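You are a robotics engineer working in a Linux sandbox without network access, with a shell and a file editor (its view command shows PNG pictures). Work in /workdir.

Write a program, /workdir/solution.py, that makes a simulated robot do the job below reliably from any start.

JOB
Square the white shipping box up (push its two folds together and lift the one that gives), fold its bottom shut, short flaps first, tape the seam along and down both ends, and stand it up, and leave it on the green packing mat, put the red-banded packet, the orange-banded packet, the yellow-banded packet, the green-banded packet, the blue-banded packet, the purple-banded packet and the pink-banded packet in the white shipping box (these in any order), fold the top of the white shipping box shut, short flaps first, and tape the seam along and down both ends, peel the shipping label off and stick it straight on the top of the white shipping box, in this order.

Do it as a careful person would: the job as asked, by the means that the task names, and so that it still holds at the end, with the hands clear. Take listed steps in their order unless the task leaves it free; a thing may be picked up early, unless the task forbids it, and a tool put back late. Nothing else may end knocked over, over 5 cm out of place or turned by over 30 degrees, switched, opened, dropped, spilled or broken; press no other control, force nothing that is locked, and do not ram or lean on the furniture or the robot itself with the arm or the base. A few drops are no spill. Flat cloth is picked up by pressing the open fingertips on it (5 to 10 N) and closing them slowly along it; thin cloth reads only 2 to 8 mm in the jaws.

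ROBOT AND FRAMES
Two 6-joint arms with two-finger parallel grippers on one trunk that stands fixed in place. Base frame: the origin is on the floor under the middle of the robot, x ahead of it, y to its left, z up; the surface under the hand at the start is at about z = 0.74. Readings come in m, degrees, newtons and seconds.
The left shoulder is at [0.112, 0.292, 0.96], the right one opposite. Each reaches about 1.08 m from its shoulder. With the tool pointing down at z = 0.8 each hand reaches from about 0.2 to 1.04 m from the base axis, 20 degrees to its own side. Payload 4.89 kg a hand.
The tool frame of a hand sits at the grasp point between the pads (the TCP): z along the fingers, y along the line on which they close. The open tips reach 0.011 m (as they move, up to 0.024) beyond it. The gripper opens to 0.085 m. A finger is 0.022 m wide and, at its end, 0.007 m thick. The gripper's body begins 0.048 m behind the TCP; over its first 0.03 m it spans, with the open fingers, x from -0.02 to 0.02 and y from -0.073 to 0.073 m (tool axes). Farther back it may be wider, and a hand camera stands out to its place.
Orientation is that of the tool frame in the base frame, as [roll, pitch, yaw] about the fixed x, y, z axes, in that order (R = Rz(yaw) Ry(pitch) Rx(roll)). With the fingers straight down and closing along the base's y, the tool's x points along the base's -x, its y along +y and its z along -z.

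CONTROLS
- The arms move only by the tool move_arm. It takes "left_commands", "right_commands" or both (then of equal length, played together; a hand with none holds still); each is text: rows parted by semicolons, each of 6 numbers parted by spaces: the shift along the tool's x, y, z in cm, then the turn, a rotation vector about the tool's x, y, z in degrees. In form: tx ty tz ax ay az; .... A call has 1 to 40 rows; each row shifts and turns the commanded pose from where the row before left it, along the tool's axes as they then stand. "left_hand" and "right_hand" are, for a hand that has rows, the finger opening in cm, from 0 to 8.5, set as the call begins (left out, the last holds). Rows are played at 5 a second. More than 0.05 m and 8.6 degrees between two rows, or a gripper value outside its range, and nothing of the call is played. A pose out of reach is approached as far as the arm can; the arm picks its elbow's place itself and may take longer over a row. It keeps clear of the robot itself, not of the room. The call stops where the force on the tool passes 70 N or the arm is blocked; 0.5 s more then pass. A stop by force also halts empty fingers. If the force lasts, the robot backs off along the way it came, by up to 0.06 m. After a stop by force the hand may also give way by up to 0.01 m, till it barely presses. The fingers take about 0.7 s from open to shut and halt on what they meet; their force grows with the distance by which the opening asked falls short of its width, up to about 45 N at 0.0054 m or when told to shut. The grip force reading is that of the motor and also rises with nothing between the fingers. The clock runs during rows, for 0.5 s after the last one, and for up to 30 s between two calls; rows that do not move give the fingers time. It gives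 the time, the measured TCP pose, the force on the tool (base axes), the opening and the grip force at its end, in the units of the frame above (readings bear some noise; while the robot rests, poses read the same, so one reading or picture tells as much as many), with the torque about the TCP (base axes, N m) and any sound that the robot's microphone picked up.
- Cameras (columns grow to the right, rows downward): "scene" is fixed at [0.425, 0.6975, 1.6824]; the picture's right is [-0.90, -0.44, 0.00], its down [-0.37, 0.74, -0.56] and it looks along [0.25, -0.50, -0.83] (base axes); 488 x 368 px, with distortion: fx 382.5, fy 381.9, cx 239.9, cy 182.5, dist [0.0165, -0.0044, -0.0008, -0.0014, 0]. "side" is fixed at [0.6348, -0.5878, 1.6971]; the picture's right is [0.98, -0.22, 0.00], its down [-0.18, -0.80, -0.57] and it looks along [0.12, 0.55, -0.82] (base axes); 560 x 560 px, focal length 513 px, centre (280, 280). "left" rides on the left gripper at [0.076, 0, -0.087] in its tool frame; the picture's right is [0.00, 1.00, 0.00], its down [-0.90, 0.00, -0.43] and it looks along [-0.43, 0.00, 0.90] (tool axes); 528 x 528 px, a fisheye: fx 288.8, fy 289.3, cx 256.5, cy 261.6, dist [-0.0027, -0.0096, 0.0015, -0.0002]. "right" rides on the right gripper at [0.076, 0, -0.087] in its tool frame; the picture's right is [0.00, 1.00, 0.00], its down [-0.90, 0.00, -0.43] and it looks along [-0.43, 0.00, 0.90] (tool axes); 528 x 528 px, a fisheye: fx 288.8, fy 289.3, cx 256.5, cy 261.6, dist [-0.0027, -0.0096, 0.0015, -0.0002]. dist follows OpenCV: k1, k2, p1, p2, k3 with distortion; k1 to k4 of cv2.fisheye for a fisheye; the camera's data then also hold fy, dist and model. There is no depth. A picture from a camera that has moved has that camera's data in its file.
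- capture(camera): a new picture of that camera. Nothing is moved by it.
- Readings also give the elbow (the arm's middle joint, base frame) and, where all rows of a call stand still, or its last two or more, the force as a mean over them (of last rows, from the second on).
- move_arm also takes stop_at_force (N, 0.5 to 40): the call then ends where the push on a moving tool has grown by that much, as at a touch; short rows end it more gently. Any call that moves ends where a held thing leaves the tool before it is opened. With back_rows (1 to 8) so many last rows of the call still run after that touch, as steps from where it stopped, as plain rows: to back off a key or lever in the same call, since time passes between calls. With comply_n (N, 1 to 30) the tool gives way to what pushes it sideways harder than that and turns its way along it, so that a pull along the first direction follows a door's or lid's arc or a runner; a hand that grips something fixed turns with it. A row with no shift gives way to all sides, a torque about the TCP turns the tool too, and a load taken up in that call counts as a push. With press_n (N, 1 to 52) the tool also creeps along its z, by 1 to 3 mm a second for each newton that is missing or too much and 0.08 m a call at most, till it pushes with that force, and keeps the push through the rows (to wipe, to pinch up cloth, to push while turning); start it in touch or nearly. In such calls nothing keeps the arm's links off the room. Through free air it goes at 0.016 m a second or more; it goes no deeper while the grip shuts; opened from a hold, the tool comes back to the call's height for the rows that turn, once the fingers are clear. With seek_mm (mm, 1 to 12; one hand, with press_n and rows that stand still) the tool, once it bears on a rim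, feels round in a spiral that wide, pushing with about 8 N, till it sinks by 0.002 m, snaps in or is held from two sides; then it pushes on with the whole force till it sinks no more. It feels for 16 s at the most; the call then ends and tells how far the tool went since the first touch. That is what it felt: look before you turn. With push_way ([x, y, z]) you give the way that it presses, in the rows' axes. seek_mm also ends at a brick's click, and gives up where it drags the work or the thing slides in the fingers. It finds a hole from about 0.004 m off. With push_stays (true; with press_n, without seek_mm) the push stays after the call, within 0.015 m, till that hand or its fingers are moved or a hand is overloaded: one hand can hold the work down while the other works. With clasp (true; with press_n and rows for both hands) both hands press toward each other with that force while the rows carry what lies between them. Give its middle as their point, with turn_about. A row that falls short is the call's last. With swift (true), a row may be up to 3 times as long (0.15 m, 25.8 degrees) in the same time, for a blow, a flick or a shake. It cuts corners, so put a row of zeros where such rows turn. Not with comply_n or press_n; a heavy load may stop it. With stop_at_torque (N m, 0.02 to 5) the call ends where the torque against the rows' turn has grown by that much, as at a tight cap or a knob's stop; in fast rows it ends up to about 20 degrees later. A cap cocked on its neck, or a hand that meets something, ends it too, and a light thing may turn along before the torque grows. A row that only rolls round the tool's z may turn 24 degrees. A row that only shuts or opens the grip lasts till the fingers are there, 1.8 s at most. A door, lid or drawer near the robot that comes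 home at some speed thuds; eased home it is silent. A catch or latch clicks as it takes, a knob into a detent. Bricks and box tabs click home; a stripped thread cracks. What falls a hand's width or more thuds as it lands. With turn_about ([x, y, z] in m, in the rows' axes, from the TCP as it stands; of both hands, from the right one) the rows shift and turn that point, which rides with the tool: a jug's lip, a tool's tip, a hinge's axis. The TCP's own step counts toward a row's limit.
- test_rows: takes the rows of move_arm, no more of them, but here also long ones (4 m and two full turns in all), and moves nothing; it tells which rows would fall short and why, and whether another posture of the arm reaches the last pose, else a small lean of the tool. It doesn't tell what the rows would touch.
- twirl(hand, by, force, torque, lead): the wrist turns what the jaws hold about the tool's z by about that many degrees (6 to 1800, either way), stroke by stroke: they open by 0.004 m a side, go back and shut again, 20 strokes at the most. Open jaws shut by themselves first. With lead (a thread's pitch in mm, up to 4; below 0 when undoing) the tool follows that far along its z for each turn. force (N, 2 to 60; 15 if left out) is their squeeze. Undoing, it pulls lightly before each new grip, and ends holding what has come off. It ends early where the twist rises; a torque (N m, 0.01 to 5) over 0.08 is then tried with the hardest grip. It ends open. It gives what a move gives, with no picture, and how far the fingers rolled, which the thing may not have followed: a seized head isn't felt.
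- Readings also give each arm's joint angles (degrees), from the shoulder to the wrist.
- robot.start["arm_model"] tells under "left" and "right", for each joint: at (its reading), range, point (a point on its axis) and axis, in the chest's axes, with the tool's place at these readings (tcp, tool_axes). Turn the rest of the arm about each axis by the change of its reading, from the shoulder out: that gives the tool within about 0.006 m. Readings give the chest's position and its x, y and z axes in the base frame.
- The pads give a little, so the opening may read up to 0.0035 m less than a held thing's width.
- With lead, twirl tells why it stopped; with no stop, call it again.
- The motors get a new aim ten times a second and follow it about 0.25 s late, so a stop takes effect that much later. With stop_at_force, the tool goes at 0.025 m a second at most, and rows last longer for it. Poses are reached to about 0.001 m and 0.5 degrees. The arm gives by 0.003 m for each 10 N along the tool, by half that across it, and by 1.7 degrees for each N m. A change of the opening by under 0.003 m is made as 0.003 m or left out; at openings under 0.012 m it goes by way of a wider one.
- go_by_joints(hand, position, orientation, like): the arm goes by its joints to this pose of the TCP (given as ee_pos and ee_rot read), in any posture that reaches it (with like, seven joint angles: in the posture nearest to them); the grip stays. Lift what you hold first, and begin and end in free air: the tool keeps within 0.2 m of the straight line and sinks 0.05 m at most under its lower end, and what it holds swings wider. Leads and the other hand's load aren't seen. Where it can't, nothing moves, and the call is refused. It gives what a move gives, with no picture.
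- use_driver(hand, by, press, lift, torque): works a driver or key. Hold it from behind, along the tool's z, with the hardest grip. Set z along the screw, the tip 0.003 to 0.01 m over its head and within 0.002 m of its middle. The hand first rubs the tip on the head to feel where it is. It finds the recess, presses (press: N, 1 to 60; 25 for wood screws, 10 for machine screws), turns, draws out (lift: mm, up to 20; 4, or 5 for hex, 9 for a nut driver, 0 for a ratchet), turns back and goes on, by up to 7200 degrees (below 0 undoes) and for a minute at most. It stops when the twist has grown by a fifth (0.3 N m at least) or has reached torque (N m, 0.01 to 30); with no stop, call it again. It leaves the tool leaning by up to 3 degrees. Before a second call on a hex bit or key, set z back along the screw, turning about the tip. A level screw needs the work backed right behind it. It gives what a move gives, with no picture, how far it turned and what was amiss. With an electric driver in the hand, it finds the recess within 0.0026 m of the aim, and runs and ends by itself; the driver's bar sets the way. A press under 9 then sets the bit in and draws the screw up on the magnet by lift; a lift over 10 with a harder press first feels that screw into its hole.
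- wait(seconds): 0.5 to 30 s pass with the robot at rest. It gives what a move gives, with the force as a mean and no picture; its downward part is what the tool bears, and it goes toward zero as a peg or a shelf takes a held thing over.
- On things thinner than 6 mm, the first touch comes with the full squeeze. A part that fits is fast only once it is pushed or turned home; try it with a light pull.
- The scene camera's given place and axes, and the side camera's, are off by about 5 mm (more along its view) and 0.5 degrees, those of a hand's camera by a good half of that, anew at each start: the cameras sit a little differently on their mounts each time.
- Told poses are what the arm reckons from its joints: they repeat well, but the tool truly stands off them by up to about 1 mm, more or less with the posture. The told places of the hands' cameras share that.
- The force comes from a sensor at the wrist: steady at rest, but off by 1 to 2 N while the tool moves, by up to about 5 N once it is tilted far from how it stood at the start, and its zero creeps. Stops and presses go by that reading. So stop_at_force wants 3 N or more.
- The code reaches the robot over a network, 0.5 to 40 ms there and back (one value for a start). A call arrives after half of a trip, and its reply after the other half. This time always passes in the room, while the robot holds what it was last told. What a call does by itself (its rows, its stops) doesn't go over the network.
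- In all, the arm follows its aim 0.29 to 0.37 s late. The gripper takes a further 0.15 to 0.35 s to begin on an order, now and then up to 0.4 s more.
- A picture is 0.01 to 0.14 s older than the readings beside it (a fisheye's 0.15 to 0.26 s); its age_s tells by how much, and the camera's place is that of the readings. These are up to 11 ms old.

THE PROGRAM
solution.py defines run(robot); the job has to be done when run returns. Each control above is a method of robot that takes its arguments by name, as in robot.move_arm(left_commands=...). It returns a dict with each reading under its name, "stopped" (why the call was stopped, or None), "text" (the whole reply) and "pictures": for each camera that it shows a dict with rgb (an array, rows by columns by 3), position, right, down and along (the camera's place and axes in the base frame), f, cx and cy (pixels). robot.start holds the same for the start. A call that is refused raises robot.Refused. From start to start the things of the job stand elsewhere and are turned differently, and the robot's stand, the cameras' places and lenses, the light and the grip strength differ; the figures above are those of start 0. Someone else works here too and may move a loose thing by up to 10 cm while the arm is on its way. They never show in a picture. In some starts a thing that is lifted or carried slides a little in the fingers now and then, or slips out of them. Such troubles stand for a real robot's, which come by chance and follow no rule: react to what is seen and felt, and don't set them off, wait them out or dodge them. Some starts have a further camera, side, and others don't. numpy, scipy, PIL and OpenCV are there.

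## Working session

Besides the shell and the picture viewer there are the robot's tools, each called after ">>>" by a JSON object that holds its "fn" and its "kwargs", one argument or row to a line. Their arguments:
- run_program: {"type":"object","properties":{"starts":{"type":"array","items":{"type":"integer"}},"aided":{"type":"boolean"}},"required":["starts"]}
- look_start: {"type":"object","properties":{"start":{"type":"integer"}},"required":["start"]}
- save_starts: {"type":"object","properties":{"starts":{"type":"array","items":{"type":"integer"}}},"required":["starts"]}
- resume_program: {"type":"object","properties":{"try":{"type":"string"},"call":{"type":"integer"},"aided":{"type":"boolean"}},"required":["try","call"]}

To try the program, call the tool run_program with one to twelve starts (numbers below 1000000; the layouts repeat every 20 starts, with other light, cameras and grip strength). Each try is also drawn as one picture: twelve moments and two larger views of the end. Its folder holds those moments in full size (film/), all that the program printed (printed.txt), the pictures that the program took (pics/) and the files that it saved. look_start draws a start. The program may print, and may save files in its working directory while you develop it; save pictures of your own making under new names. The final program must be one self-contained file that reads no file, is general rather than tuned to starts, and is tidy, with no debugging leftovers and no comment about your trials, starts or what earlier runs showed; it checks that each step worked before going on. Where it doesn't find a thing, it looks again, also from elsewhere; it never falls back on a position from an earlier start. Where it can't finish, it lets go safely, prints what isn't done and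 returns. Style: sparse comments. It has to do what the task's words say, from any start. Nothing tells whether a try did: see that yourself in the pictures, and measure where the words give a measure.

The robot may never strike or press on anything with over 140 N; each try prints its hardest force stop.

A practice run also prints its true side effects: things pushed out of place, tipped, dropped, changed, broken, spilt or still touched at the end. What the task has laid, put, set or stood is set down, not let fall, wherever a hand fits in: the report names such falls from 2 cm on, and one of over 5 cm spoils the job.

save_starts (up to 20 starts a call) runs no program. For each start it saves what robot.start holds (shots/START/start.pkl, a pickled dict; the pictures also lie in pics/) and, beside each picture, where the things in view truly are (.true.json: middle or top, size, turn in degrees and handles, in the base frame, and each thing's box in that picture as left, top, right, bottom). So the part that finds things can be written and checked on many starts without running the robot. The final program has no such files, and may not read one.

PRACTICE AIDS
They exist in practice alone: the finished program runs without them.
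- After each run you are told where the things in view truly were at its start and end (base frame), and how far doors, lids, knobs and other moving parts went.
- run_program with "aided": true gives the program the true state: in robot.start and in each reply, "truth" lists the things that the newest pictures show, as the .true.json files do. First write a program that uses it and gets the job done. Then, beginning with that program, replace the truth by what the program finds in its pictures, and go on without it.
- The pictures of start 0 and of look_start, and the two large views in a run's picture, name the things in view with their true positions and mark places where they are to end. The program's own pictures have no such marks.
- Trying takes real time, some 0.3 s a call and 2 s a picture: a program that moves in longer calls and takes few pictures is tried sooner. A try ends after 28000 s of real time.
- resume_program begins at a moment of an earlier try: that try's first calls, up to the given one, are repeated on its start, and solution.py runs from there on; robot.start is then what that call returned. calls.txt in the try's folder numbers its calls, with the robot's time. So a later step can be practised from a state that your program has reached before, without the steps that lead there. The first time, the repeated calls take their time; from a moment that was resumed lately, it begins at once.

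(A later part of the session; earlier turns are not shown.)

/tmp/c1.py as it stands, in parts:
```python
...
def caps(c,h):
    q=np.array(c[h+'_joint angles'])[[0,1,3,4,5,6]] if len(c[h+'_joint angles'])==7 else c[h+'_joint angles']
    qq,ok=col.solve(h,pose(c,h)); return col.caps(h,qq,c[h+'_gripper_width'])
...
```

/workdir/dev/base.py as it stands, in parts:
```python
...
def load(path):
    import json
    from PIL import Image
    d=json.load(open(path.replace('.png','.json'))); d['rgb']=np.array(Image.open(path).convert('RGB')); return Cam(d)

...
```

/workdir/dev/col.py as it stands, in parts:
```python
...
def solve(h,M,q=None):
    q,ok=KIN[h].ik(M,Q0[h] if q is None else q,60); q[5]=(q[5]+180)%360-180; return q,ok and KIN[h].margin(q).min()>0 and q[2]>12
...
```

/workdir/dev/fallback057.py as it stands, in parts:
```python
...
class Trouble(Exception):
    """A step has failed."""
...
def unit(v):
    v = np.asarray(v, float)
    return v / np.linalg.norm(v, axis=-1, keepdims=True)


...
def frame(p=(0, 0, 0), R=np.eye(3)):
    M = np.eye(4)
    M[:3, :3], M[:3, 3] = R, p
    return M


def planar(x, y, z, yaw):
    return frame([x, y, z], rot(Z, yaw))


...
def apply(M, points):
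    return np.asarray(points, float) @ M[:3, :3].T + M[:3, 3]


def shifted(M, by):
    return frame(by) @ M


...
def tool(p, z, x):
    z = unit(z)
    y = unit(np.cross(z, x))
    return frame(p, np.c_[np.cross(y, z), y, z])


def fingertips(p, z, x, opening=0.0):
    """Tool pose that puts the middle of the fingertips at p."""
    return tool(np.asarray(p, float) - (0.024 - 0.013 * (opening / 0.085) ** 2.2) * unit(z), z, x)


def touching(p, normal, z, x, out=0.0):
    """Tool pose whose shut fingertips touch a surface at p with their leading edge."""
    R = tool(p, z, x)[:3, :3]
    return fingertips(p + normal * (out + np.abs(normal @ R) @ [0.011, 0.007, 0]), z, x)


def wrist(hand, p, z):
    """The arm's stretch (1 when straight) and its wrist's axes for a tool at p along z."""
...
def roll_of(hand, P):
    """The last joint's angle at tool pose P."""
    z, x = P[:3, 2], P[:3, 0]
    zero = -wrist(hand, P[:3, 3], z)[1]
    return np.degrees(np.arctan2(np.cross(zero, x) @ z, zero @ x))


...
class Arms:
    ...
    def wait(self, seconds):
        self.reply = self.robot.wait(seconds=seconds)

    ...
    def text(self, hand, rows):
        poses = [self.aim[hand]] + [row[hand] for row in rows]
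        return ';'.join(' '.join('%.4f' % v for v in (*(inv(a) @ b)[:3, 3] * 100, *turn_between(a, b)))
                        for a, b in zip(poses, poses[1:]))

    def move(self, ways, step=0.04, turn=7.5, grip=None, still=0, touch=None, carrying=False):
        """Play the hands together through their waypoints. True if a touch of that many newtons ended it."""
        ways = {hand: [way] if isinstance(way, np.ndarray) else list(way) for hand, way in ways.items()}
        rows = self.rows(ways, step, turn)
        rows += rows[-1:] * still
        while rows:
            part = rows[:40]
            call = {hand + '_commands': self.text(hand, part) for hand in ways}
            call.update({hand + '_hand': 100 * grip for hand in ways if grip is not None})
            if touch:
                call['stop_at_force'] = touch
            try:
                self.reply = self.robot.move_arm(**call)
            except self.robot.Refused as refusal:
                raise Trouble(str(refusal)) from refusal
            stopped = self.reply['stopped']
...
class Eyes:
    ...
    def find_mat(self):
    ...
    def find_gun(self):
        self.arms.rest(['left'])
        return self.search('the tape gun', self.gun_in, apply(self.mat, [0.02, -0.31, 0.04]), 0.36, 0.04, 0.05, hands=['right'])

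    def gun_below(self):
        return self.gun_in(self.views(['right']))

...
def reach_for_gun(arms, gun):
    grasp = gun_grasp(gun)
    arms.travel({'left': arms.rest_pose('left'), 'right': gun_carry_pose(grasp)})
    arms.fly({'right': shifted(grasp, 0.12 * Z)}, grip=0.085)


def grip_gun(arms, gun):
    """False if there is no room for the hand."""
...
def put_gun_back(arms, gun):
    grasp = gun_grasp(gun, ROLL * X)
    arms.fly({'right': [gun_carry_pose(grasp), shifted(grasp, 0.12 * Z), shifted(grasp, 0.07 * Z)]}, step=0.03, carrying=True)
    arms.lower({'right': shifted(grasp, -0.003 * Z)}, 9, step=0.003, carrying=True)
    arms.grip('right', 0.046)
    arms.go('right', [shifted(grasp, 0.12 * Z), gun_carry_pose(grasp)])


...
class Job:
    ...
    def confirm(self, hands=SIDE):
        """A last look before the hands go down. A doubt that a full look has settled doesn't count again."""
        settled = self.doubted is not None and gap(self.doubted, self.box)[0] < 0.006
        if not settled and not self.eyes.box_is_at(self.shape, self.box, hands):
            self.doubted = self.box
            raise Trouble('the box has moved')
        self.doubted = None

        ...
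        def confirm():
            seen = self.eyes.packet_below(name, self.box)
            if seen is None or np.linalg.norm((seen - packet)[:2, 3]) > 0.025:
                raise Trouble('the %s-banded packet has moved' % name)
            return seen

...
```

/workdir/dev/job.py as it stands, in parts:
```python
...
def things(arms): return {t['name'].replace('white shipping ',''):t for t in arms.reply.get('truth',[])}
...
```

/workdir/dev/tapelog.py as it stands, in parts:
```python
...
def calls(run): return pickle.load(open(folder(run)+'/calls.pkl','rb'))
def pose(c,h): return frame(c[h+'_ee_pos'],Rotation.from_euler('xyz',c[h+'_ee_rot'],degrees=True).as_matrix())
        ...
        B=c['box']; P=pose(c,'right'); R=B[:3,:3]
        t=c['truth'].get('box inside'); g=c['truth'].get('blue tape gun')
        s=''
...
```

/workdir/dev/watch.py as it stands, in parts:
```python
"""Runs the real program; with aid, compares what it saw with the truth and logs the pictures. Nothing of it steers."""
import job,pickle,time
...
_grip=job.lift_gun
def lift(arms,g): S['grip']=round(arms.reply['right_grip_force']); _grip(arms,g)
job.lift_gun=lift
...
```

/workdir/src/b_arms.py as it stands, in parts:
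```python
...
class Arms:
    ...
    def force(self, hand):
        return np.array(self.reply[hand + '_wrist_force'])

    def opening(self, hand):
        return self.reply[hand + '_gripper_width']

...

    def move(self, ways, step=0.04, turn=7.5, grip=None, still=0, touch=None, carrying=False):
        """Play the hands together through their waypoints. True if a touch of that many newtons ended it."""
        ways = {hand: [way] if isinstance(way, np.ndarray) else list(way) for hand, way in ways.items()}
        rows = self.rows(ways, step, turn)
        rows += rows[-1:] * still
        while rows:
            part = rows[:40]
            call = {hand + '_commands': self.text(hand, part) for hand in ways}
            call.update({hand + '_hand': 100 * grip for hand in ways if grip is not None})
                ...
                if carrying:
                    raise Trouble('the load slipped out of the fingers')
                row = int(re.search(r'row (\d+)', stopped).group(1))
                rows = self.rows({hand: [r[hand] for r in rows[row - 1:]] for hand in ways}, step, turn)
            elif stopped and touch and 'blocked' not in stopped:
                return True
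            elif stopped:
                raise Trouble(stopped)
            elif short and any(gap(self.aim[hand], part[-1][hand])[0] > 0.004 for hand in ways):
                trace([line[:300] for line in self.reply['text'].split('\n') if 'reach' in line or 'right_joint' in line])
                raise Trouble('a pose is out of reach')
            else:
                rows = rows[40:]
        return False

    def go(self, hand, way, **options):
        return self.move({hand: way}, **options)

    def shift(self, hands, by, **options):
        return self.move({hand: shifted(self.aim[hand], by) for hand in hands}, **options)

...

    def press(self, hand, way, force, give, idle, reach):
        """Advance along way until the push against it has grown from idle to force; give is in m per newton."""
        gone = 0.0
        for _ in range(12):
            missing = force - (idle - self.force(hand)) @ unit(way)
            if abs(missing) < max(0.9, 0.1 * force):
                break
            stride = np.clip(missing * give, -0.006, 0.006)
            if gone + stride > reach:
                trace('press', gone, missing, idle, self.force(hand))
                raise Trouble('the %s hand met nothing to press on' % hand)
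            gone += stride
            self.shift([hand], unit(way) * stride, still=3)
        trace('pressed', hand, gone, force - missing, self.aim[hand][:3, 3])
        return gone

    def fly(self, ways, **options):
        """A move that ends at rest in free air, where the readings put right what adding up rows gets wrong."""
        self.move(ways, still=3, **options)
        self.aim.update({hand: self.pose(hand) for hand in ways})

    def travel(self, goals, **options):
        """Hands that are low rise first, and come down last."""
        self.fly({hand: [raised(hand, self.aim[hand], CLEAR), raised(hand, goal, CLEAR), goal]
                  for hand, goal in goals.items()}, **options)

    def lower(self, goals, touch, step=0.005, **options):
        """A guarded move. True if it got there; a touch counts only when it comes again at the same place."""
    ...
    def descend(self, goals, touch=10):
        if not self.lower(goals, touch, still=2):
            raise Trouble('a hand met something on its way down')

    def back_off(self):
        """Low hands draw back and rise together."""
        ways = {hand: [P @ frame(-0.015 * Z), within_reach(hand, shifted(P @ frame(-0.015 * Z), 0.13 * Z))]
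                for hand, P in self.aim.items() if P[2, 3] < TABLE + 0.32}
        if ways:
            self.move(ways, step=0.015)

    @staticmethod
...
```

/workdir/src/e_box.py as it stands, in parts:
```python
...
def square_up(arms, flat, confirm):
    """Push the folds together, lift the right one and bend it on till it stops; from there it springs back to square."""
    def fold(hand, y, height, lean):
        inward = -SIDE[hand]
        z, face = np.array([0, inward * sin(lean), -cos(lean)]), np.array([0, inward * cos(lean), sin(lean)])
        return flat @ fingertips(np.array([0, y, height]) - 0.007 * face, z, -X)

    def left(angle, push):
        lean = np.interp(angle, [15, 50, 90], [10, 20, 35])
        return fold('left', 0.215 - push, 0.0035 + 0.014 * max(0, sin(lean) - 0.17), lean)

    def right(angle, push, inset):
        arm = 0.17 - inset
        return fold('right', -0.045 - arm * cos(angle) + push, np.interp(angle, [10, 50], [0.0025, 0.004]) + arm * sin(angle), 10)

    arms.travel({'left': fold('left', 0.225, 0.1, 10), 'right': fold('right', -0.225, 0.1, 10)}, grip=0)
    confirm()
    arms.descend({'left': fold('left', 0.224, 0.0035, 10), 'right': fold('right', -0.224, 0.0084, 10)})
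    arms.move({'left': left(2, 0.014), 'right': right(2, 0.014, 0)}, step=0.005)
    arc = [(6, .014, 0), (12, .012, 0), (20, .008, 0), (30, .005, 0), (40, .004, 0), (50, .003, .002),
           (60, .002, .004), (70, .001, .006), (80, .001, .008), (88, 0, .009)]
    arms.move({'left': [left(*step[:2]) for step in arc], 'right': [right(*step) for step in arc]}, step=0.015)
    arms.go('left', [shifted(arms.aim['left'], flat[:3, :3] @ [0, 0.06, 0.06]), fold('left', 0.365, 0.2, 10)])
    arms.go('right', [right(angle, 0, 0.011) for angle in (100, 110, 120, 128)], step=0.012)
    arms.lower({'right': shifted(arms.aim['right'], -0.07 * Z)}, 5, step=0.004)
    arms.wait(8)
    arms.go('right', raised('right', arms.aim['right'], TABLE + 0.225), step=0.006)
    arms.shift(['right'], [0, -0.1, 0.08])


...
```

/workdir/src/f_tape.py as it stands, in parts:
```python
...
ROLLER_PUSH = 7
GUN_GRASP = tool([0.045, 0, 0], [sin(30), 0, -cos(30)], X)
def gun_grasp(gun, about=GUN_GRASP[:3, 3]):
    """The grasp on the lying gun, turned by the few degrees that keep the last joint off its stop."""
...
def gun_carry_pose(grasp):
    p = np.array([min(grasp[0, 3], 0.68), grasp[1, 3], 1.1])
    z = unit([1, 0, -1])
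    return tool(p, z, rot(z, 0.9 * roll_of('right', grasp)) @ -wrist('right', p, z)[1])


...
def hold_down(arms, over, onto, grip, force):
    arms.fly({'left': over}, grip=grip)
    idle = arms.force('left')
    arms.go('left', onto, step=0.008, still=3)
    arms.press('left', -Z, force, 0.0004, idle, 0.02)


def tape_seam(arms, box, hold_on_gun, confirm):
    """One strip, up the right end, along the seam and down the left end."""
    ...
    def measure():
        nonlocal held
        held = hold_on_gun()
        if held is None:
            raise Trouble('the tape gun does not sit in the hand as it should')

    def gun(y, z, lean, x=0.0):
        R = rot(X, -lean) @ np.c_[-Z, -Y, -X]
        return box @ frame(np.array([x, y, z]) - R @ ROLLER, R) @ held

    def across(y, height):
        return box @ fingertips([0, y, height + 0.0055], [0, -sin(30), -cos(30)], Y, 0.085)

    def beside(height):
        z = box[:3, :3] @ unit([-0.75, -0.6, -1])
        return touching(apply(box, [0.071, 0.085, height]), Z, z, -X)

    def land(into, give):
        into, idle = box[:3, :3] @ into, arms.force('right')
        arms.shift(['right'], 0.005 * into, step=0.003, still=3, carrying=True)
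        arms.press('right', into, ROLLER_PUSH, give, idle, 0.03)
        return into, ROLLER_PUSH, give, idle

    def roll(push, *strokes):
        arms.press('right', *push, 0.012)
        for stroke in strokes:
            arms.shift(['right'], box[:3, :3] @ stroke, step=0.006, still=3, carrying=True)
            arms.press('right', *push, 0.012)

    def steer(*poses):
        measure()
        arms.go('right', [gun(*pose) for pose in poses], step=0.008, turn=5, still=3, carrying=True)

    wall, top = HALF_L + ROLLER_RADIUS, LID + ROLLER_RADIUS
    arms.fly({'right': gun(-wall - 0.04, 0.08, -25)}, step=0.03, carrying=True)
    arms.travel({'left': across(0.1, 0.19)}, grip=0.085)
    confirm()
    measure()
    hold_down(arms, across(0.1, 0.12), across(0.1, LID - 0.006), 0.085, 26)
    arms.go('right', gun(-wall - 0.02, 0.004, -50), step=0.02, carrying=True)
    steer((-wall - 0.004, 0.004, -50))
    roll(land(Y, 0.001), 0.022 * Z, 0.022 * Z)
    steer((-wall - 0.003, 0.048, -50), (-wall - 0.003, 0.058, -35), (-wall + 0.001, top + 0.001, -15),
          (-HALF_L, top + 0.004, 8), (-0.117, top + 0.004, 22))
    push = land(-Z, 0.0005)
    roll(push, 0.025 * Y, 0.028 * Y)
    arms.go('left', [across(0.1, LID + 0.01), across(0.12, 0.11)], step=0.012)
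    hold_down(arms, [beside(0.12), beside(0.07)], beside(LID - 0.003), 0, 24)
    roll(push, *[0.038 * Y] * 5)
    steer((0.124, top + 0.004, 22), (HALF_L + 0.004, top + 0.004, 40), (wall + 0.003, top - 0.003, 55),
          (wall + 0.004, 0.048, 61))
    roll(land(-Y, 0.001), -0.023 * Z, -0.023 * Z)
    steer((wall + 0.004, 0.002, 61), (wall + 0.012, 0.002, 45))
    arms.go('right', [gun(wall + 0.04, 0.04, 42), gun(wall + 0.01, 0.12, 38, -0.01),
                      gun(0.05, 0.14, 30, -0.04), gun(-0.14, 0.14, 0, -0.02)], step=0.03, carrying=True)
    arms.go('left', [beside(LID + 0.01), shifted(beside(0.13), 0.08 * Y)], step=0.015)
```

```bash
cd /workdir && python3 - <<'E'
def sub(f,a,b):
    s=open(f).read(); assert s.count(a)==1,(f,a,s.count(a)); open(f,'w').write(s.replace(a,b))
f='src/b_arms.py'
sub(f,"still=0, touch=None, carrying=False):","still=0, touch=None, carrying=False, slack=0.004):")
sub(f,"part[-1][hand])[0] > 0.004 for hand","part[-1][hand])[0] > slack for hand")
sub(f,'''    def press(self, hand, way, force, give, idle, reach):
        """Advance along way until the push against it has grown from idle to force; give is in m per newton."""
''','''    def press(self, hand, way, force, give, idle, reach, widest=np.inf):
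        """Advance along way until the push against it has grown from idle to force, or has pried the fingers
        apart to widest; give is in m per newton."""
''')
sub(f,"            if abs(missing) < max(0.9, 0.1 * force):\n","            if abs(missing) < max(0.9, 0.1 * force) or (missing > 0 and self.opening(hand) > widest):\n")
sub(f,"            self.move(ways, step=0.015)\n","            self.move(ways, step=0.015, slack=np.inf)\n")
f='src/e_box.py'
sub(f,'''    arms.travel({'left': fold('left', 0.225, 0.1, 10), 'right': fold('right', -0.225, 0.1, 10)}, grip=0)
    confirm()
    arms.descend({'left': fold('left', 0.224, 0.0035, 10), 'right': fold('right', -0.224, 0.0084, 10)})
''','''    arms.travel({'left': fold('left', 0.205, 0.1, 10), 'right': fold('right', -0.225, 0.1, 10)}, grip=0)
    confirm()
    # The left fingers come down over the card and sweep aside what lies close to it.
    arms.descend({'left': fold('left', 0.195, 0.0145, 10), 'right': fold('right', -0.224, 0.0145, 10)})
    arms.go('left', [fold('left', 0.232, 0.0135, 10), fold('left', 0.224, 0.0135, 10)], step=0.008)
    arms.descend({'left': fold('left', 0.224, 0.0035, 10), 'right': fold('right', -0.224, 0.0084, 10)})
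''')
f='src/f_tape.py'
s=open(f).read()
i=s.index("    def land(into, give):")
s=s[:i]+'''    def land(into, give):
        into, idle = box[:3, :3] @ into, arms.force('right')
        arms.shift(['right'], 0.008 * into, step=0.003, still=3, carrying=True)
        arms.press('right', into, ROLLER_PUSH, give, idle, 0.03, widest)
        return into, ROLLER_PUSH, give, idle

    def roll(push, *strokes):
        arms.press('right', *push, 0.012, widest)
        for stroke in strokes:
            arms.shift(['right'], box[:3, :3] @ stroke, step=0.006, still=3, carrying=True)
            arms.press('right', *push, 0.012, widest)

    def steer(*poses):
        measure()
        arms.go('right', [gun(*pose) for pose in poses], step=0.008, turn=5, still=3, carrying=True)

    wall, top = HALF_L + ROLLER_RADIUS, LID + ROLLER_RADIUS
    widest = arms.opening('right') + 0.0015
    # The wrist goes down with the lean; over the low box it would come down on the robot's pedestal.
    last_lean = 70 if box[2, 3] > TABLE + FLAP else 61
    arms.fly({'right': gun(-wall - 0.04, 0.08, -25)}, step=0.03, carrying=True)
    arms.travel({'left': across(0.1, 0.19)}, grip=0.085)
    confirm()
    measure()
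    hold_down(arms, across(0.1, 0.12), across(0.1, LID - 0.006), 0.085, 26)
    arms.go('right', gun(-wall - 0.02, 0.004, -50), step=0.02, carrying=True)
    steer((-wall - 0.009, 0.004, -50))
    roll(land(Y, 0.001), 0.021 * Z, 0.021 * Z)
    steer((-wall - 0.006, 0.047, -50), (-wall - 0.006, 0.06, -35), (-wall - 0.001, top + 0.005, -15),
          (-HALF_L, top + 0.008, 8), (-0.119, top + 0.007, 22))
    push = land(-Z, 0.0005)
    roll(push, 0.027 * Y, 0.028 * Y)
    arms.go('left', [across(0.1, LID + 0.01), across(0.12, 0.11)], step=0.012)
    hold_down(arms, [beside(0.12), beside(0.07)], beside(LID - 0.003), 0, 24)
    roll(push, *[0.038 * Y] * 5)
    steer((0.124, top + 0.007, 22), (0.124, top + 0.009, last_lean), (wall + 0.004, top + 0.005, last_lean),
          (wall + 0.011, top - 0.004, last_lean))
    if not arms.lower({'right': gun(wall + 0.012, 0.044, last_lean)}, 5, still=3, carrying=True):
        raise Trouble('the roller caught on the edge of the box')
    roll(land(-Y, 0.001), -0.021 * Z, -0.021 * Z)
    arms.go('right', [gun(wall + 0.012, 0.002, last_lean), gun(wall + 0.016, 0.002, 45)], step=0.008, turn=5, carrying=True)
    arms.go('right', [gun(wall + 0.04, 0.04, 42), gun(wall + 0.01, 0.12, 38, -0.01),
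                      gun(0.05, 0.14, 30, -0.04), gun(-0.14, 0.14, 0, -0.02)], step=0.03, carrying=True)
    arms.go('left', [beside(LID + 0.01), shifted(beside(0.13), 0.08 * Y)], step=0.015)

'''
open(f,'w').write(s)
E
cat > dev/mocktape.py <<'E'
import sys; sys.path.insert(0,'/workdir/dev')
from mock import *
from multiprocessing import Pool
job.trace=lambda *a:None
GUNP=('handle','roll','plate','roller')
_clear=col.clear
class M3(Mock):
    def note(s,k,v,why=''):
        if k=='arms': return
        super().note(k,v,why)
def one(arg):
    mat,x,y,yaw,depth,sag=arg
    pv=frame(GUN_GRASP[:3,3]); HELD=pv@frame(R=rot(Y,-sag))@inv(pv)@GUN_GRASP
    a=M3(mat); a.tag='seam'; a.gun=HELD; a.aim['right']=gun_carry_pose(gun_grasp(planar(mat[0]-0.078,mat[1]-0.327,TABLE+GUN_HEIGHT,0)))
    def clear(L,R):
        d,n=_clear(L,[r for r in R if r[0] not in GUNP]); a.note('self',d-0.028,n+'@%d'%a.leg)
        d,n=_clear(L,[r for r in R if r[0] in GUNP]); a.note('gunhit',d,n+'@%d'%a.leg); return 1,''
    col.clear=clear; a.leg=0; mv=a.move
    def move(*x,**k): a.leg+=1; return mv(*x,**k)
    a.move=move
    job.tape_seam(a,planar(x,y,TABLE+depth,yaw),lambda:HELD,lambda:None)
    return {k[1]:v for k,v in a.worst.items()}
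def place(mat):
    x,y=mat; dx,dy=-0.07-0.15*max(0,x-0.75),np.clip(-y,-0.07,0.04)
    return x+dx,y+dy,44-62*(x+dx-0.75)+100*(y+dy)
MATS=[(0.698,0.1),(0.698,-0.1),(0.748,0.0),(0.748,0.1),(0.798,0.1),(0.848,0.1),(0.848,0.05),(0.848,-0.1),(0.798,-0.1)]
if __name__=='__main__':
    import json,glob
    mats=sorted({tuple(np.round(t['top'][:2],2)) for f in glob.glob('/workdir/shots/*/pics/*scene*.true.json') for t in json.load(open(f))['things'] if 'mat' in t['name']})
    args=[(m,*np.add(place(m),(0,0,d)),depth,sag) for m in mats for depth in (OPEN_END,LID) for d,sag in ((-3,9),(-3,17),(3,9),(3,17))]
    with Pool() as p: R=p.map(one,args)
    for i in range(0,len(args),4):
        W={}
        for j in range(4):
            for k,v in R[i+j].items():
                if k not in W or v[0]<W[k][0]: W[k]=(*v,j)
        print(args[i][0],'bottom' if args[i][4]>0.1 else 'top   ',' '.join('%s=%.0f(%s,%d)'%(k,v[0]*1000,v[1],v[2]) for k,v in W.items() if v[0]<(0.012 if k not in('reach','j7','sing') else 0.003)))
E
nproc; time python3 dev/mocktape.py
```

```text
2
(np.float64(0.7), np.float64(-0.1)) bottom self=-34(up/w2@22,1)
(np.float64(0.7), np.float64(-0.1)) top    poster=9(right roll,2) self=-11(up/w2@22,1)
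(np.float64(0.7), np.float64(0.0)) bottom self=-48(up/w2@22,1)
(np.float64(0.7), np.float64(0.0)) top    poster=-8(right roll,2) self=-27(up/w2@22,1)
(np.float64(0.7), np.float64(0.05)) bottom self=-48(up/w2@22,1)
(np.float64(0.7), np.float64(0.05)) top    poster=-4(right roll,2) self=-27(up/w2@22,1)
(np.float64(0.7), np.float64(0.1)) bottom self=-55(up/w2@22,1)
(np.float64(0.7), np.float64(0.1)) top    poster=-3(right roll,2) self=-32(up/w2@22,1)
(np.float64(0.75), np.float64(-0.1)) bottom self=-33(up/w3@22,1)
(np.float64(0.75), np.float64(-0.1)) top    self=-11(up/w3@22,1)
(np.float64(0.75), np.float64(-0.05)) bottom self=-42(up/w3@22,1)
(np.float64(0.75), np.float64(-0.05)) top    poster=3(right roll,2) self=-20(up/w2@22,1)
(np.float64(0.75), np.float64(0.0)) bottom self=-44(up/w2@22,1)
(np.float64(0.75), np.float64(0.0)) top    poster=0(right roll,2) self=-21(up/w2@22,1)
(np.float64(0.75), np.float64(0.05)) bottom self=-44(up/w2@22,1)
(np.float64(0.75), np.float64(0.05)) top    self=-21(up/w2@22,1)
(np.float64(0.8), np.float64(-0.05)) bottom self=-34(up/w3@22,1)
(np.float64(0.8), np.float64(-0.05)) top    self=-15(up/w3@22,1)
(np.float64(0.8), np.float64(0.0)) bottom reach=-4(right,3) self=-37(up/w3@22,1)
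(np.float64(0.8), np.float64(0.0)) top    self=-17(up/w3@22,1)
(np.float64(0.8), np.float64(0.05)) bottom reach=-4(right,3) self=-37(up/w3@22,1)
(np.float64(0.8), np.float64(0.05)) top    self=-17(up/w3@22,1)
(np.float64(0.85), np.float64(0.05)) bottom reach=-29(right,3) self=-45(elb/w2@28,1)
(np.float64(0.85), np.float64(0.05)) top    reach=-16(right,3) self=-31(elb/w2@28,1)
real	0m21.814s
user	0m32.186s
sys	0m0.134s
```

```bash
cd /workdir && cat > dev/fast.py <<'E'
"""Analytic capsule model of both arms, for quick searches."""
import sys; sys.path.insert(0,'/workdir/dev')
import job
from job import *
ts=np.linspace(0,1,7)[:,None]
def links(hand,P,w=0.0):
    s=SIDE[hand]; z=P[:3,2]; st,a,ac=wrist(hand,P[:3,3],z); c=P[:3,3]-0.242*z; S=np.array([0.06,0.42*s,0.96])
    p4=c-0.1*a; p3=p4+0.126*s*ac; d=p3-S; L=min(np.linalg.norm(d),0.8169); u=unit(d); n=np.cross(u,ac)
    k=(0.425**2-0.392**2+L*L)/(2*L); E=S+k*u+np.sqrt(max(0,0.425**2-k*k))*n; off=-0.138*s*ac; lat=-s*ac
    A=lambda v: P[:3,:3]@v+P[:3,3]
    tip=0.024-0.013*(w/0.085)**2.2
    C=[('up',S+off,E+off,0.06),('elb',E+off*1.15,E,0.06),('fore',E,p3,0.045),('w1',p3-0.02*lat,p4+0.01*lat,0.045),('w2',p4,c+0.015*a,0.045),('w3',c-0.015*z,P[:3,3]-0.1*z,0.042),
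       ('kn',A([0,-0.045,-0.06]),A([0,0.045,-0.06]),0.025),('cam',A([0.04,0,-0.12]),A([0.076,0,-0.092]),0.02),('cam2',A([-0.05,0,-0.125]),A([-0.05,0,-0.105]),0.022)]
    for q in(-1,1): C.append(('fin',A([0,q*(w/2+0.004),tip-0.011]),A([0,q*(0.015+w/2),-0.04]),0.011))
    return pts(C),st,abs(ac@z)
def pts(L): return np.concatenate([a+(b-a)*ts for _,a,b,_ in L]),np.repeat([r for *_,r in L],len(ts)),np.repeat([n for n,*_ in L],len(ts))
_g=[('handle',[-0.05,0,0],[0.07,0,0],0.018),*[('roll',[0.125+0.035*np.cos(a),0.026+0.035*np.sin(a),0],[0.125+0.035*np.cos(a+1.57),0.026+0.035*np.sin(a+1.57),0],0.028) for a in (0,1.57,3.14,4.71)],('plate',[0.07,-0.01,-0.02],[0.225,-0.03,-0.02],0.014),('roller',[0.2325,-0.0355,-0.02],[0.2325,-0.0355,0.02],0.012)]
GUNPTS=pts([(n,np.array(a,float),np.array(b,float),r) for n,a,b,r in _g])
def gunpts(G): return apply(G,GUNPTS[0]),GUNPTS[1],GUNPTS[2]
def clear(A,B):
    D=np.sqrt(((A[0][:,None]-B[0][None])**2).sum(2))-A[1][:,None]-B[1][None]; i,j=np.unravel_index(D.argmin(),D.shape); return D[i,j],A[2][i]+'/'+B[2][j]
def boxd(A,lo,hi,skip=()):
    p,r,n=A; d=np.linalg.norm(np.maximum(np.maximum(np.array(lo)-p,p-np.array(hi)),0),axis=1)-r+(np.isin(n,skip) if skip else 0); return d.min(),n[d.argmin()]
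def poster(A,mat):
    p,r,n=A; d=np.hypot(np.maximum((mat[0]+0.175-p[:,0])*cos(30)+(p[:,2]-0.74)*sin(30),0),np.maximum(abs(p[:,1]-mat[1])-0.2,0))-r+(p[:,2]>1.1); return d.min(),n[d.argmin()]
if __name__=='__main__':
    import col
    from tapelog import calls,pose
    for run,n in(('058_start107',152),('058_start114',153),('058_start117',143)):
        c=[c for c in calls(run) if c['n']==n][0]
        print(clear(links('left',pose(c,'left'))[0],links('right',pose(c,'right'),0.022)[0]))
        for h in SIDE: print(abs(col.pts(col.caps(h,col.solve(h,pose(c,h))[0]))[0][::9]-links(h,pose(c,h))[0][0][::7]).max(1).round(3))
E
python3 dev/fast.py; python3 - <<'E'
import json,glob
print(sorted({(round(t['top'][0],2),round(t['top'][1],2),int(f.split('/')[-3])) for f in glob.glob('/workdir/shots/*/pics/*.true.json') for t in json.load(open(f))['things'] if 'mat' in t['name']}))
print({t['name'] for f in glob.glob('/workdir/shots/0/pics/*.true.json') for t in json.load(open(f))['things']})
E
```

```text
(np.float64(0.032387092216209654), 'elb/w2')
[0.002 0.004 0.004 0.001 0.001 0.    0.    0.    0.    0.    0.   ]
[0.001 0.003 0.003 0.001 0.001 0.    0.    0.    0.    0.    0.   ]
(np.float64(0.03228258843967137), 'up/w2')
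[0.002 0.004 0.004 0.002 0.001 0.    0.    0.    0.    0.    0.   ]
[0.001 0.003 0.003 0.001 0.001 0.    0.    0.    0.    0.    0.   ]
(np.float64(0.05799356401488946), 'up/w2')
[0.002 0.004 0.004 0.002 0.001 0.    0.    0.    0.    0.    0.   ]
[0.002 0.003 0.003 0.001 0.001 0.    0.    0.    0.    0.    0.   ]
[(0.7, -0.1, 8), (0.7, 0.0, 3), (0.7, 0.0, 5), (0.7, 0.0, 10), (0.7, 0.05, 1), (0.7, 0.05, 9), (0.7, 0.1, 18), (0.75, -0.1, 17), (0.75, -0.05, 2), (0.75, -0.05, 13), (0.75, 0.0, 11), (0.75, 0.0, 15), (0.75, 0.05, 0), (0.75, 0.05, 12), (0.8, -0.05, 6), (0.8, -0.05, 19), (0.8, 0.0, 4), (0.8, 0.0, 14), (0.8, 0.05, 16), (0.85, 0.05, 7)]
{'white shipping box front bottom flap', 'blue-banded packet', 'orange-banded packet', 'green packing mat', 'purple-banded packet', 'red-banded packet', 'shipping label', 'white shipping box inside', 'white shipping box right wall', 'white shipping box right bottom flap', 'white shipping box back wall', 'pink-banded packet', 'yellow-banded packet', 'white shipping box back bottom flap', 'white shipping box', 'green-banded packet'}
```

```bash
cd /workdir && cat > /tmp/o1.py <<'E'
import sys; sys.path.insert(0,'/workdir/dev')
from fast import *
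pv=frame(GUN_GRASP[:3,3])
def held(sag): return pv@frame(R=rot(Y,-sag))@inv(pv)@GUN_GRASP
def gunp(box,y,z,lean,x=0):
    R=rot(X,-lean)@np.c_[-Z,-Y,-X]; return box@frame(np.array([x,y,z])-R@ROLLER,R)
def beside(box,hy=0.085,d=(-0.75,-0.6,-1),cam=-X): return touching(apply(box,[0.071,hy,LID]),Z,box[:3,:3]@unit(d),cam)
if __name__=='__main__':
  for depth in (OPEN_END,LID):
    box=planar(0.678,0,TABLE+depth,48.5)
    for d in ((-0.75,-0.6,-1),(-1.0,-0.9,-1),(-1.2,-1.1,-1)):
        Lf=links('left',beside(box,d=d)); print(depth,d,'stretch %.2f sing %.2f'%Lf[1:])
        for y,z in ((0.124,0.073),(0.1575,0.06),(0.1575,0.044),(0.1455,0.002)):
            print('  ',y,z,[(L,round(1000*clear(Lf[0],links('right',gunp(box,y,z,L)@held(12),0.022)[0])[0]),round(1000*clear(Lf[0],gunpts(gunp(box,y,z,L)))[0])) for L in (22,35,45,55,61,70,80)])
E
python3 /tmp/o1.py
```

```text
0.1365 (-0.75, -0.6, -1) stretch 0.66 sing 0.69
   0.124 0.073 [(22, 99, 40), (35, 87, 39), (45, 81, 34), (55, 73, 32), (61, 59, 33), (70, 44, 36), (80, 41, 37)]
   0.1575 0.06 [(22, 88, 33), (35, 83, 31), (45, 77, 33), (55, 44, 37), (61, 33, 37), (70, 17, 38), (80, 12, 41)]
   0.1575 0.044 [(22, 76, 33), (35, 77, 32), (45, 81, 37), (55, 49, 37), (61, 35, 37), (70, 24, 39), (80, 18, 44)]
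   0.1455 0.002 [(22, 51, 33), (35, 53, 34), (45, 59, 37), (55, 70, 37), (61, 57, 37), (70, 43, 40), (80, 41, 50)]
0.1365 (-1.0, -0.9, -1) stretch 0.63 sing 0.80
   0.124 0.073 [(22, 114, 41), (35, 101, 42), (45, 92, 43), (55, 74, 39), (61, 60, 37), (70, 43, 37), (80, 38, 40)]
   0.1575 0.06 [(22, 103, 43), (35, 96, 37), (45, 80, 36), (55, 45, 37), (61, 33, 39), (70, 17, 43), (80, 9, 43)]
   0.1575 0.044 [(22, 90, 41), (35, 86, 36), (45, 82, 37), (55, 50, 40), (61, 34, 42), (70, 22, 42), (80, 16, 43)]
   0.1455 0.002 [(22, 64, 42), (35, 60, 36), (45, 63, 40), (55, 68, 42), (61, 55, 42), (70, 40, 42), (80, 37, 47)]
0.1365 (-1.2, -1.1, -1) stretch 0.62 sing 0.85
   0.124 0.073 [(22, 118, 41), (35, 110, 42), (45, 99, 43), (55, 73, 43), (61, 60, 41), (70, 42, 39), (80, 36, 41)]
   0.1575 0.06 [(22, 111, 49), (35, 104, 43), (45, 80, 40), (55, 45, 40), (61, 32, 41), (70, 16, 44), (80, 8, 46)]
   0.1575 0.044 [(22, 99, 47), (35, 93, 40), (45, 81, 39), (55, 50, 41), (61, 33, 43), (70, 21, 45), (80, 14, 45)]
   0.1455 0.002 [(22, 71, 45), (35, 65, 39), (45, 68, 41), (55, 67, 46), (61, 54, 46), (70, 38, 45), (80, 35, 48)]
0.0525 (-0.75, -0.6, -1) stretch 0.63 sing 0.69
   0.124 0.073 [(22, 99, 40), (35, 87, 39), (45, 81, 34), (55, 78, 32), (61, 65, 33), (70, 56, 36), (80, 59, 37)]
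   0.1575 0.06 [(22, 88, 33), (35, 83, 31), (45, 78, 33), (55, 49, 37), (61, 41, 37), (70, 30, 38), (80, 32, 41)]
   0.1575 0.044 [(22, 76, 33), (35, 77, 32), (45, 82, 37), (55, 55, 37), (61, 45, 37), (70, 37, 39), (80, 40, 44)]
   0.1455 0.002 [(22, 51, 33), (35, 53, 34), (45, 59, 37), (55, 72, 37), (61, 70, 37), (70, 64, 40), (80, 69, 50)]
0.0525 (-1.0, -0.9, -1) stretch 0.61 sing 0.80
   0.124 0.073 [(22, 114, 41), (35, 101, 42), (45, 92, 43), (55, 77, 39), (61, 63, 37), (70, 52, 37), (80, 55, 40)]
   0.1575 0.06 [(22, 103, 43), (35, 96, 37), (45, 79, 36), (55, 49, 37), (61, 40, 39), (70, 27, 43), (80, 28, 43)]
   0.1575 0.044 [(22, 90, 41), (35, 86, 36), (45, 84, 37), (55, 54, 40), (61, 42, 42), (70, 34, 42), (80, 35, 43)]
   0.1455 0.002 [(22, 64, 42), (35, 60, 36), (45, 63, 40), (55, 71, 42), (61, 66, 42), (70, 59, 42), (80, 64, 47)]
0.0525 (-1.2, -1.1, -1) stretch 0.60 sing 0.85
   0.124 0.073 [(22, 118, 41), (35, 110, 42), (45, 99, 43), (55, 76, 43), (61, 63, 41), (70, 51, 39), (80, 52, 41)]
   0.1575 0.06 [(22, 111, 49), (35, 104, 43), (45, 79, 40), (55, 48, 40), (61, 38, 41), (70, 25, 44), (80, 25, 46)]
   0.1575 0.044 [(22, 99, 47), (35, 93, 40), (45, 84, 39), (55, 53, 41), (61, 40, 43), (70, 33, 45), (80, 33, 45)]
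   0.1455 0.002 [(22, 71, 45), (35, 65, 39), (45, 68, 41), (55, 73, 46), (61, 64, 46), (70, 56, 45), (80, 62, 48)]
```

```bash
cd /workdir && cat > /tmp/o2.py <<'E'
import sys; sys.path.insert(0,'/workdir/dev'); sys.path.insert(0,'/tmp')
from o1 import *
from multiprocessing import Pool
wall,top=HALF_L+0.012,LID+0.012
def clasp(hand,out,pitch=45):
    ahead=rot(Y,pitch)@X; lean=36; inward=-SIDE[hand]*Y
    z,face=cos(lean)*ahead+sin(lean)*inward,cos(lean)*inward-sin(lean)*ahead
    return fingertips(-inward*(HALF_L+out)-0.027*ahead-0.011*face,z,-face,0.05)
def ev(mat,dx,dy,yaw,depth,sags=(9,16),L=61):
    box=planar(mat[0]+dx,mat[1]+dy,TABLE+depth,yaw); W={}
    def note(k,v,w=''):
        if k not in W or v<W[k][0]: W[k]=(v,w)
    Lf=links('left',beside(box)); note('reach',(0.99-Lf[1])*0.8,'L')
    for h in SIDE:
        P=box@clasp(h,0.02); A=links(h,P,0.05); note('reach',(0.99-A[1])*0.8,'clasp'+h); note('j7',(175-abs(roll_of(h,P)))/500,h)
        note('poster',*poster(A[0],mat))
        if h=='right': note('gun',*boxd(A[0],[mat[0]-0.04,mat[1]-0.36,0.74],[mat[0]+0.2,mat[1]-0.24,0.797]))
        note('body',*boxd(A[0],[-0.3,-0.25,0],[0.148,0.25,0.815]))
    for sag in sags:
        H=held(sag)
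        for i,(y,z,l) in enumerate(((-wall-0.04,0.08,-25),(-wall-0.02,0.004,-50),(-wall-0.006,0.047,-50),(-wall-0.001,top+0.005,-15),(-0.119,top,22),(wall+0.011,0.06,L),(wall+0.012,0.002,L))):
            G=gunp(box,y,z,l); P=G@H; A=links('right',P,0.022); g=gunpts(G)
            note('reach',(0.99-A[1])*0.8,i); note('j7',(175-abs(roll_of('right',P)))/500,i); note('sing',0.96-A[2],i)
            if i<5:
                note('poster',poster(g,mat)[0],i); note('poster',poster(A[0],mat)[0],i)
                note('feeder',*boxd(A[0],[mat[0]-0.13,mat[1]-0.6,0.74],[mat[0]+0.25,mat[1]-0.39,0.816]))
            else:
                d,n=clear(Lf[0],A[0]); note('self',d-0.03,n); note('body',*boxd(A[0],[-0.3,-0.25,0],[0.148,0.25,0.815]))
            note('table',*boxd(A[0],[mat[0]-0.19,-1,0.7],[2,1,0.74]))
    return W
def robust(mat,dx,dy,yaw,depths=(OPEN_END,LID)):
    W={}
    for depth in depths:
        for d in (-3,3):
            for k,v in ev(mat,dx,dy,yaw+d,depth).items():
                if k not in W or v[0]<W[k][0]: W[k]=(*v,d,'b' if depth>0.1 else 't')
    return W
def score(W): return min(v[0]+(0.02 if k=='self' else 0.01 if k=='body' else 0) for k,v in W.items())
def show(W): return ' '.join('%s=%.0f(%s,%d%s)'%(k,v[0]*1000,*v[1:]) for k,v in W.items() if v[0]<0.025)
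def best(mat):
    out=[]
    for dy in (-0.07,-0.035,0,0.04):
        r=[]
        for dx in (-0.04,-0.06,-0.08):
            for yaw in range(28,62,3):
                W=robust(mat,dx,dy,yaw); r.append((score(W),dx,dy,yaw,W))
        b=max(r,key=lambda x:x[0]); out.append('%s %.0f dx%.2f dy%.3f yaw%d %s'%(mat,b[0]*1000,*b[1:4],show(b[4])))
    return '\n'.join(out)
if __name__=='__main__':
    with Pool(2) as p:
        for o in p.imap(best,[(0.698,0.1),(0.698,0),(0.698,-0.1),(0.748,0.05),(0.748,-0.1),(0.798,0.05),(0.798,-0.05),(0.848,0.05)]): print(o,flush=True)
E
time python3 /tmp/o2.py
```

```text
(0.698, 0.1) -5 dx-0.08 dy-0.070 yaw58 reach=6(1,3b) j7=1(right,3b) poster=-5(1,3t) gun=-1(kn,-3t) self=-7(up/w2,-3b)
(0.698, 0.1) -18 dx-0.08 dy-0.035 yaw58 reach=6(1,3b) j7=10(right,3b) poster=-16(1,3t) gun=1(kn,-3t) self=-38(up/w2,-3b)
(0.698, 0.1) -27 dx-0.08 dy0.000 yaw61 reach=-20(1,3b) j7=10(right,3b) poster=-23(1,3t) self=-47(up/w2,-3b)
(0.698, 0.1) -33 dx-0.06 dy0.040 yaw28 reach=-31(5,-3b) gun=22(cam,-3t) self=-53(up/w1,3b)
(0.698, 0) -5 dx-0.04 dy-0.070 yaw49 j7=-1(right,3b) poster=19(1,3t) gun=-5(fin,-3t) self=18(up/w2,-3b)
(0.698, 0) -1 dx-0.06 dy-0.035 yaw49 j7=7(right,3b) poster=3(1,3t) gun=-1(kn,-3t) self=-10(up/w2,-3b)
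(0.698, 0) -5 dx-0.08 dy0.000 yaw52 j7=8(right,3b) poster=-1(1,3t) gun=16(kn,-3t) self=-25(up/w2,-3b)
(0.698, 0) -16 dx-0.08 dy0.040 yaw58 reach=6(1,3b) j7=4(right,3b) poster=-16(1,3t) self=-16(up/w2,-3b)
(0.698, -0.1) -1 dx-0.08 dy-0.070 yaw55 reach=0(1,3b) j7=5(right,-3b) poster=11(1,3t) gun=-1(fin,-3t)
(0.698, -0.1) -1 dx-0.04 dy-0.035 yaw37 j7=11(right,3b) gun=-1(kn,-3t) self=-11(up/w3,-3b)
(0.698, -0.1) 5 dx-0.06 dy0.000 yaw43 j7=5(right,3b) poster=11(1,3t) gun=6(kn,-3t) self=-2(up/w2,-3b)
(0.698, -0.1) 6 dx-0.08 dy0.040 yaw46 j7=7(right,3b) poster=16(1,3t) self=-14(up/w2,-3b)
(0.748, 0.05) -3 dx-0.08 dy-0.070 yaw52 reach=2(1,3b) j7=4(right,3b) gun=-3(fin,-3t) self=6(up/w2,-3b)
(0.748, 0.05) -2 dx-0.08 dy-0.035 yaw52 reach=4(1,3b) j7=12(right,3b) poster=2(1,3t) gun=-1(kn,-3t) self=-22(up/w2,-3b)
(0.748, 0.05) -18 dx-0.08 dy0.000 yaw55 reach=-18(1,3b) j7=13(right,3b) poster=-9(1,3t) gun=20(kn,-3t) self=-31(up/w2,-3b)
(0.748, 0.05) -18 dx-0.04 dy0.040 yaw28 reach=-8(5,-3b) gun=22(cam,-3t) self=-38(up/w1,3b)
(0.748, -0.1) -7 dx-0.06 dy-0.070 yaw46 reach=-2(1,3b) j7=-5(right,3b) gun=-7(fin,-3t)
(0.748, -0.1) -1 dx-0.04 dy-0.035 yaw37 j7=14(right,3b) gun=-1(kn,-3t) self=-16(up/w2,-3b)
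(0.748, -0.1) 6 dx-0.06 dy0.000 yaw43 j7=7(right,3b) poster=11(1,3t) gun=6(kn,-3t) self=3(up/w2,-3b)
(0.748, -0.1) 9 dx-0.08 dy0.040 yaw46 j7=9(right,3b) poster=16(1,3t) self=-7(up/w2,-3b)
(0.798, 0.05) -7 dx-0.08 dy-0.070 yaw46 reach=1(1,3b) j7=20(right,3b) gun=-7(fin,-3t) self=-22(up/w3,-3b)
(0.798, 0.05) -17 dx-0.06 dy-0.035 yaw46 reach=-15(1,3b) poster=18(1,3t) gun=-1(kn,-3t) self=-37(up/w3,-3b)
(0.798, 0.05) -17 dx-0.06 dy0.000 yaw28 reach=14(5,-3b) gun=2(kn,3t) self=-37(up/w3,3b)
(0.798, 0.05) -14 dx-0.08 dy0.040 yaw28 reach=-12(5,-3b) gun=22(cam,-3t) self=-34(up/w1,3b)
(0.798, -0.05) -8 dx-0.04 dy-0.070 yaw40 reach=-7(1,3b) j7=13(right,3b) gun=-8(fin,-3t) self=-16(elb/w2,-3b)
(0.798, -0.05) -1 dx-0.08 dy-0.035 yaw40 j7=20(right,3b) gun=-1(kn,-3t) self=-18(up/w2,-3b)
(0.798, -0.05) 2 dx-0.06 dy0.000 yaw43 reach=2(1,3b) j7=21(right,3b) poster=11(1,3t) gun=6(kn,-3t) self=-18(up/w3,-3b)
(0.798, -0.05) -8 dx-0.08 dy0.040 yaw46 reach=2(1,3b) j7=22(right,3b) poster=16(1,3t) self=-28(up/w3,-3b)
(0.848, 0.05) -23 dx-0.08 dy-0.070 yaw43 reach=-23(1,3b) gun=-8(fin,-3t) self=-31(up/w2,-3b)
(0.848, 0.05) -20 dx-0.08 dy-0.035 yaw43 reach=-20(1,3b) gun=-1(kn,-3t) self=-38(up/w2,-3b)
(0.848, 0.05) -25 dx-0.08 dy0.000 yaw40 reach=6(1,3b) gun=5(kn,-3t) self=-45(up/w3,-3b)
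(0.848, 0.05) -21 dx-0.08 dy0.040 yaw31 reach=-14(5,-3b) gun=23(cam,-3t) self=-41(elb/w2,-3b)
real	0m15.184s
user	0m27.159s
sys	0m0.065s
```

```bash
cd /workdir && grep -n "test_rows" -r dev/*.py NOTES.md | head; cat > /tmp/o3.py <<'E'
import sys; sys.path.insert(0,'/workdir/dev'); sys.path.insert(0,'/tmp')
from o2 import *
for xy in ((0.63,0),(0.63,-0.06),(0.75,0)):
  for pitch in (20,30,45,60,75,90):
    o=[]
    for yaw in (-45,-20,0,30,45,60,75,89):
        box=planar(*xy,TABLE+OPEN_END,yaw); s=''
        for h in SIDE:
            P=box@clasp(h,0.02,pitch); st,_,ac=wrist(h,P[:3,3],P[:3,2]); s+='%5.0f%s%s'%(roll_of(h,P),'R' if st>0.985 else 'r' if st<0.25 else ' ','S' if abs(ac@P[:3,2])>0.95 else ' ')
        o.append(s)
    print(xy,pitch,'|'.join(o))
E
python3 /tmp/o3.py
```

```text
(0.63, 0) 20   169 S  -60  |  111    -79  |   92    -92  |   72   -129  |   60   -169 S|   32    155  |  -27 S  136  |  -63    126R 
(0.63, 0) 30   165    -49  |  117    -74  |   92    -92  |   65   -134  |   49   -165  |   22    169  |  -20    151  |  -54    140R 
(0.63, 0) 45   158    -39  |  120    -69  |   93    -93  |   58   -136  |   39   -158  |   14   -177  |  -16    169  |  -45    158R 
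(0.63, 0) 60   151    -32  |  120    -66  |   93    -93  |   53   -133  |   32   -151  |   10   -166  |  -15   -178  |  -39    172R 
(0.63, 0) 75   143    -29  |  118    -65  |   93    -93  |   51   -129  |   29   -143  |    7   -156  |  -15   -167R |  -37   -176R 
(0.63, 0) 90   136    -29  |  115    -66  |   93    -93  |   52   -124  |   29   -136  |    6   -147R |  -16   -156R |  -37   -165R 
(0.63, -0.06) 20   150 S  -64  |  103    -82  |   88    -97  |   70   -146 S|   56    172 S|   23    145  |  -36 S  131  |  -67    123R 
(0.63, -0.06) 30   152    -54  |  108    -79  |   87   -100  |   61   -148  |   44   -177  |   15    161  |  -28    146  |  -59    137R 
(0.63, -0.06) 45   149    -44  |  111    -76  |   86   -102  |   52   -146  |   33   -166  |    8    177  |  -22    164  |  -50    154R 
(0.63, -0.06) 60   144    -39  |  112    -74  |   85   -102  |   47   -141  |   27   -157  |    5   -171  |  -21    178  |  -44    168R 
(0.63, -0.06) 75   138    -37  |  111    -74  |   85   -101  |   44   -135  |   23   -149  |    2   -160  |  -20   -171R |  -42   -179R 
(0.63, -0.06) 90   132    -37  |  109    -75  |   85   -100  |   43   -129  |   21   -140  |   -1   -150  |  -22   -160R |  -41   -168R 
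(0.75, 0) 20   165 S  -65  |  109    -80  |   91    -91  |   75   -125  |   65   -165 S|   48    156  |    5 S  136R |  -47    125R 
(0.75, 0) 30   162    -55  |  115    -76  |   92    -92  |   68   -131  |   55   -162  |   36    170  |    2    151R |  -38    140R 
(0.75, 0) 45   157    -44  |  119    -71  |   92    -92  |   60   -134  |   44   -157  |   25   -176  |   -2    168R |  -30    157R 
(0.75, 0) 60   150    -37  |  119    -67  |   92    -92  |   55   -132  |   37   -150  |   18   -166R |   -4   -179R |  -28    171R 
(0.75, 0) 75   144    -33  |  117    -66  |   92    -92  |   53   -129  |   33   -144  |   13   -157R |   -7   -168R |  -27   -177R 
(0.75, 0) 90   137R   -31  |  114    -66  |   92    -92  |   52   -124  |   31   -137R |   10   -148R |  -10   -158R |  -29   -166R 
```

```bash
cd /workdir; cat > solution.py <<'E'
import sys; sys.path.insert(0,'/workdir/dev')
import job
from job import *
def run(robot):
    J=Job(robot); a=J.arms; J.eyes.find_mat()
    def test(hand,way):
        rows=a.rows({hand:way},0.05,8.5)
        try:
            r=robot.test_rows(**{hand+'_commands':a.text(hand,rows)}); print(len(rows),{k:v for k,v in r.items() if k not in('truth','pictures')})
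        except robot.Refused as e: print('refused',e)
    test('right',[shifted(a.aim['right'],0.05*Z)])
    test('right',[shifted(a.aim['right'],0.6*X)])
    test('right',[shifted(a.aim['right'],0.45*Y)])
    def state(tag):
        t=things(a).get('blue tape gun')
        if t:
            P=a.pose('right'); c=apply(inv(P),t['centre']); h=apply(inv(P),t['handles'][0]); d=c-h
            print(tag,'t=%.1f'%a.reply['clock'],'tilt %.1f'%np.degrees(np.arctan2(d[2],d[0])),(c*1000).round(),t['tilt'])
    for tilt,x in ((30,0.045),(30,0.053),(40,0.045)):
        job.GUN_GRASP[:]=tool([x,0,0],[sin(tilt),0,-cos(tilt)],X)
        gun=J.eyes.find_gun(); reach_for_gun(a,gun); gun=J.eyes.gun_below(); print('grip',tilt,x,grip_gun(a,gun),a.reply['right_grip_force']); state('gripped')
        g=gun_grasp(gun)
        for up in (0.005,0.015,0.03,0.06):
            a.go('right',shifted(g,up*Z),step=0.01); state('up%.3f'%up)
        for i in range(3): a.wait(3); state('wait')
        a.go('right',[shifted(g,0.12*Z),gun_carry_pose(g)],step=0.025); state('carry')
        put_gun_back(a,gun)
E
```

```text
(no output)
```

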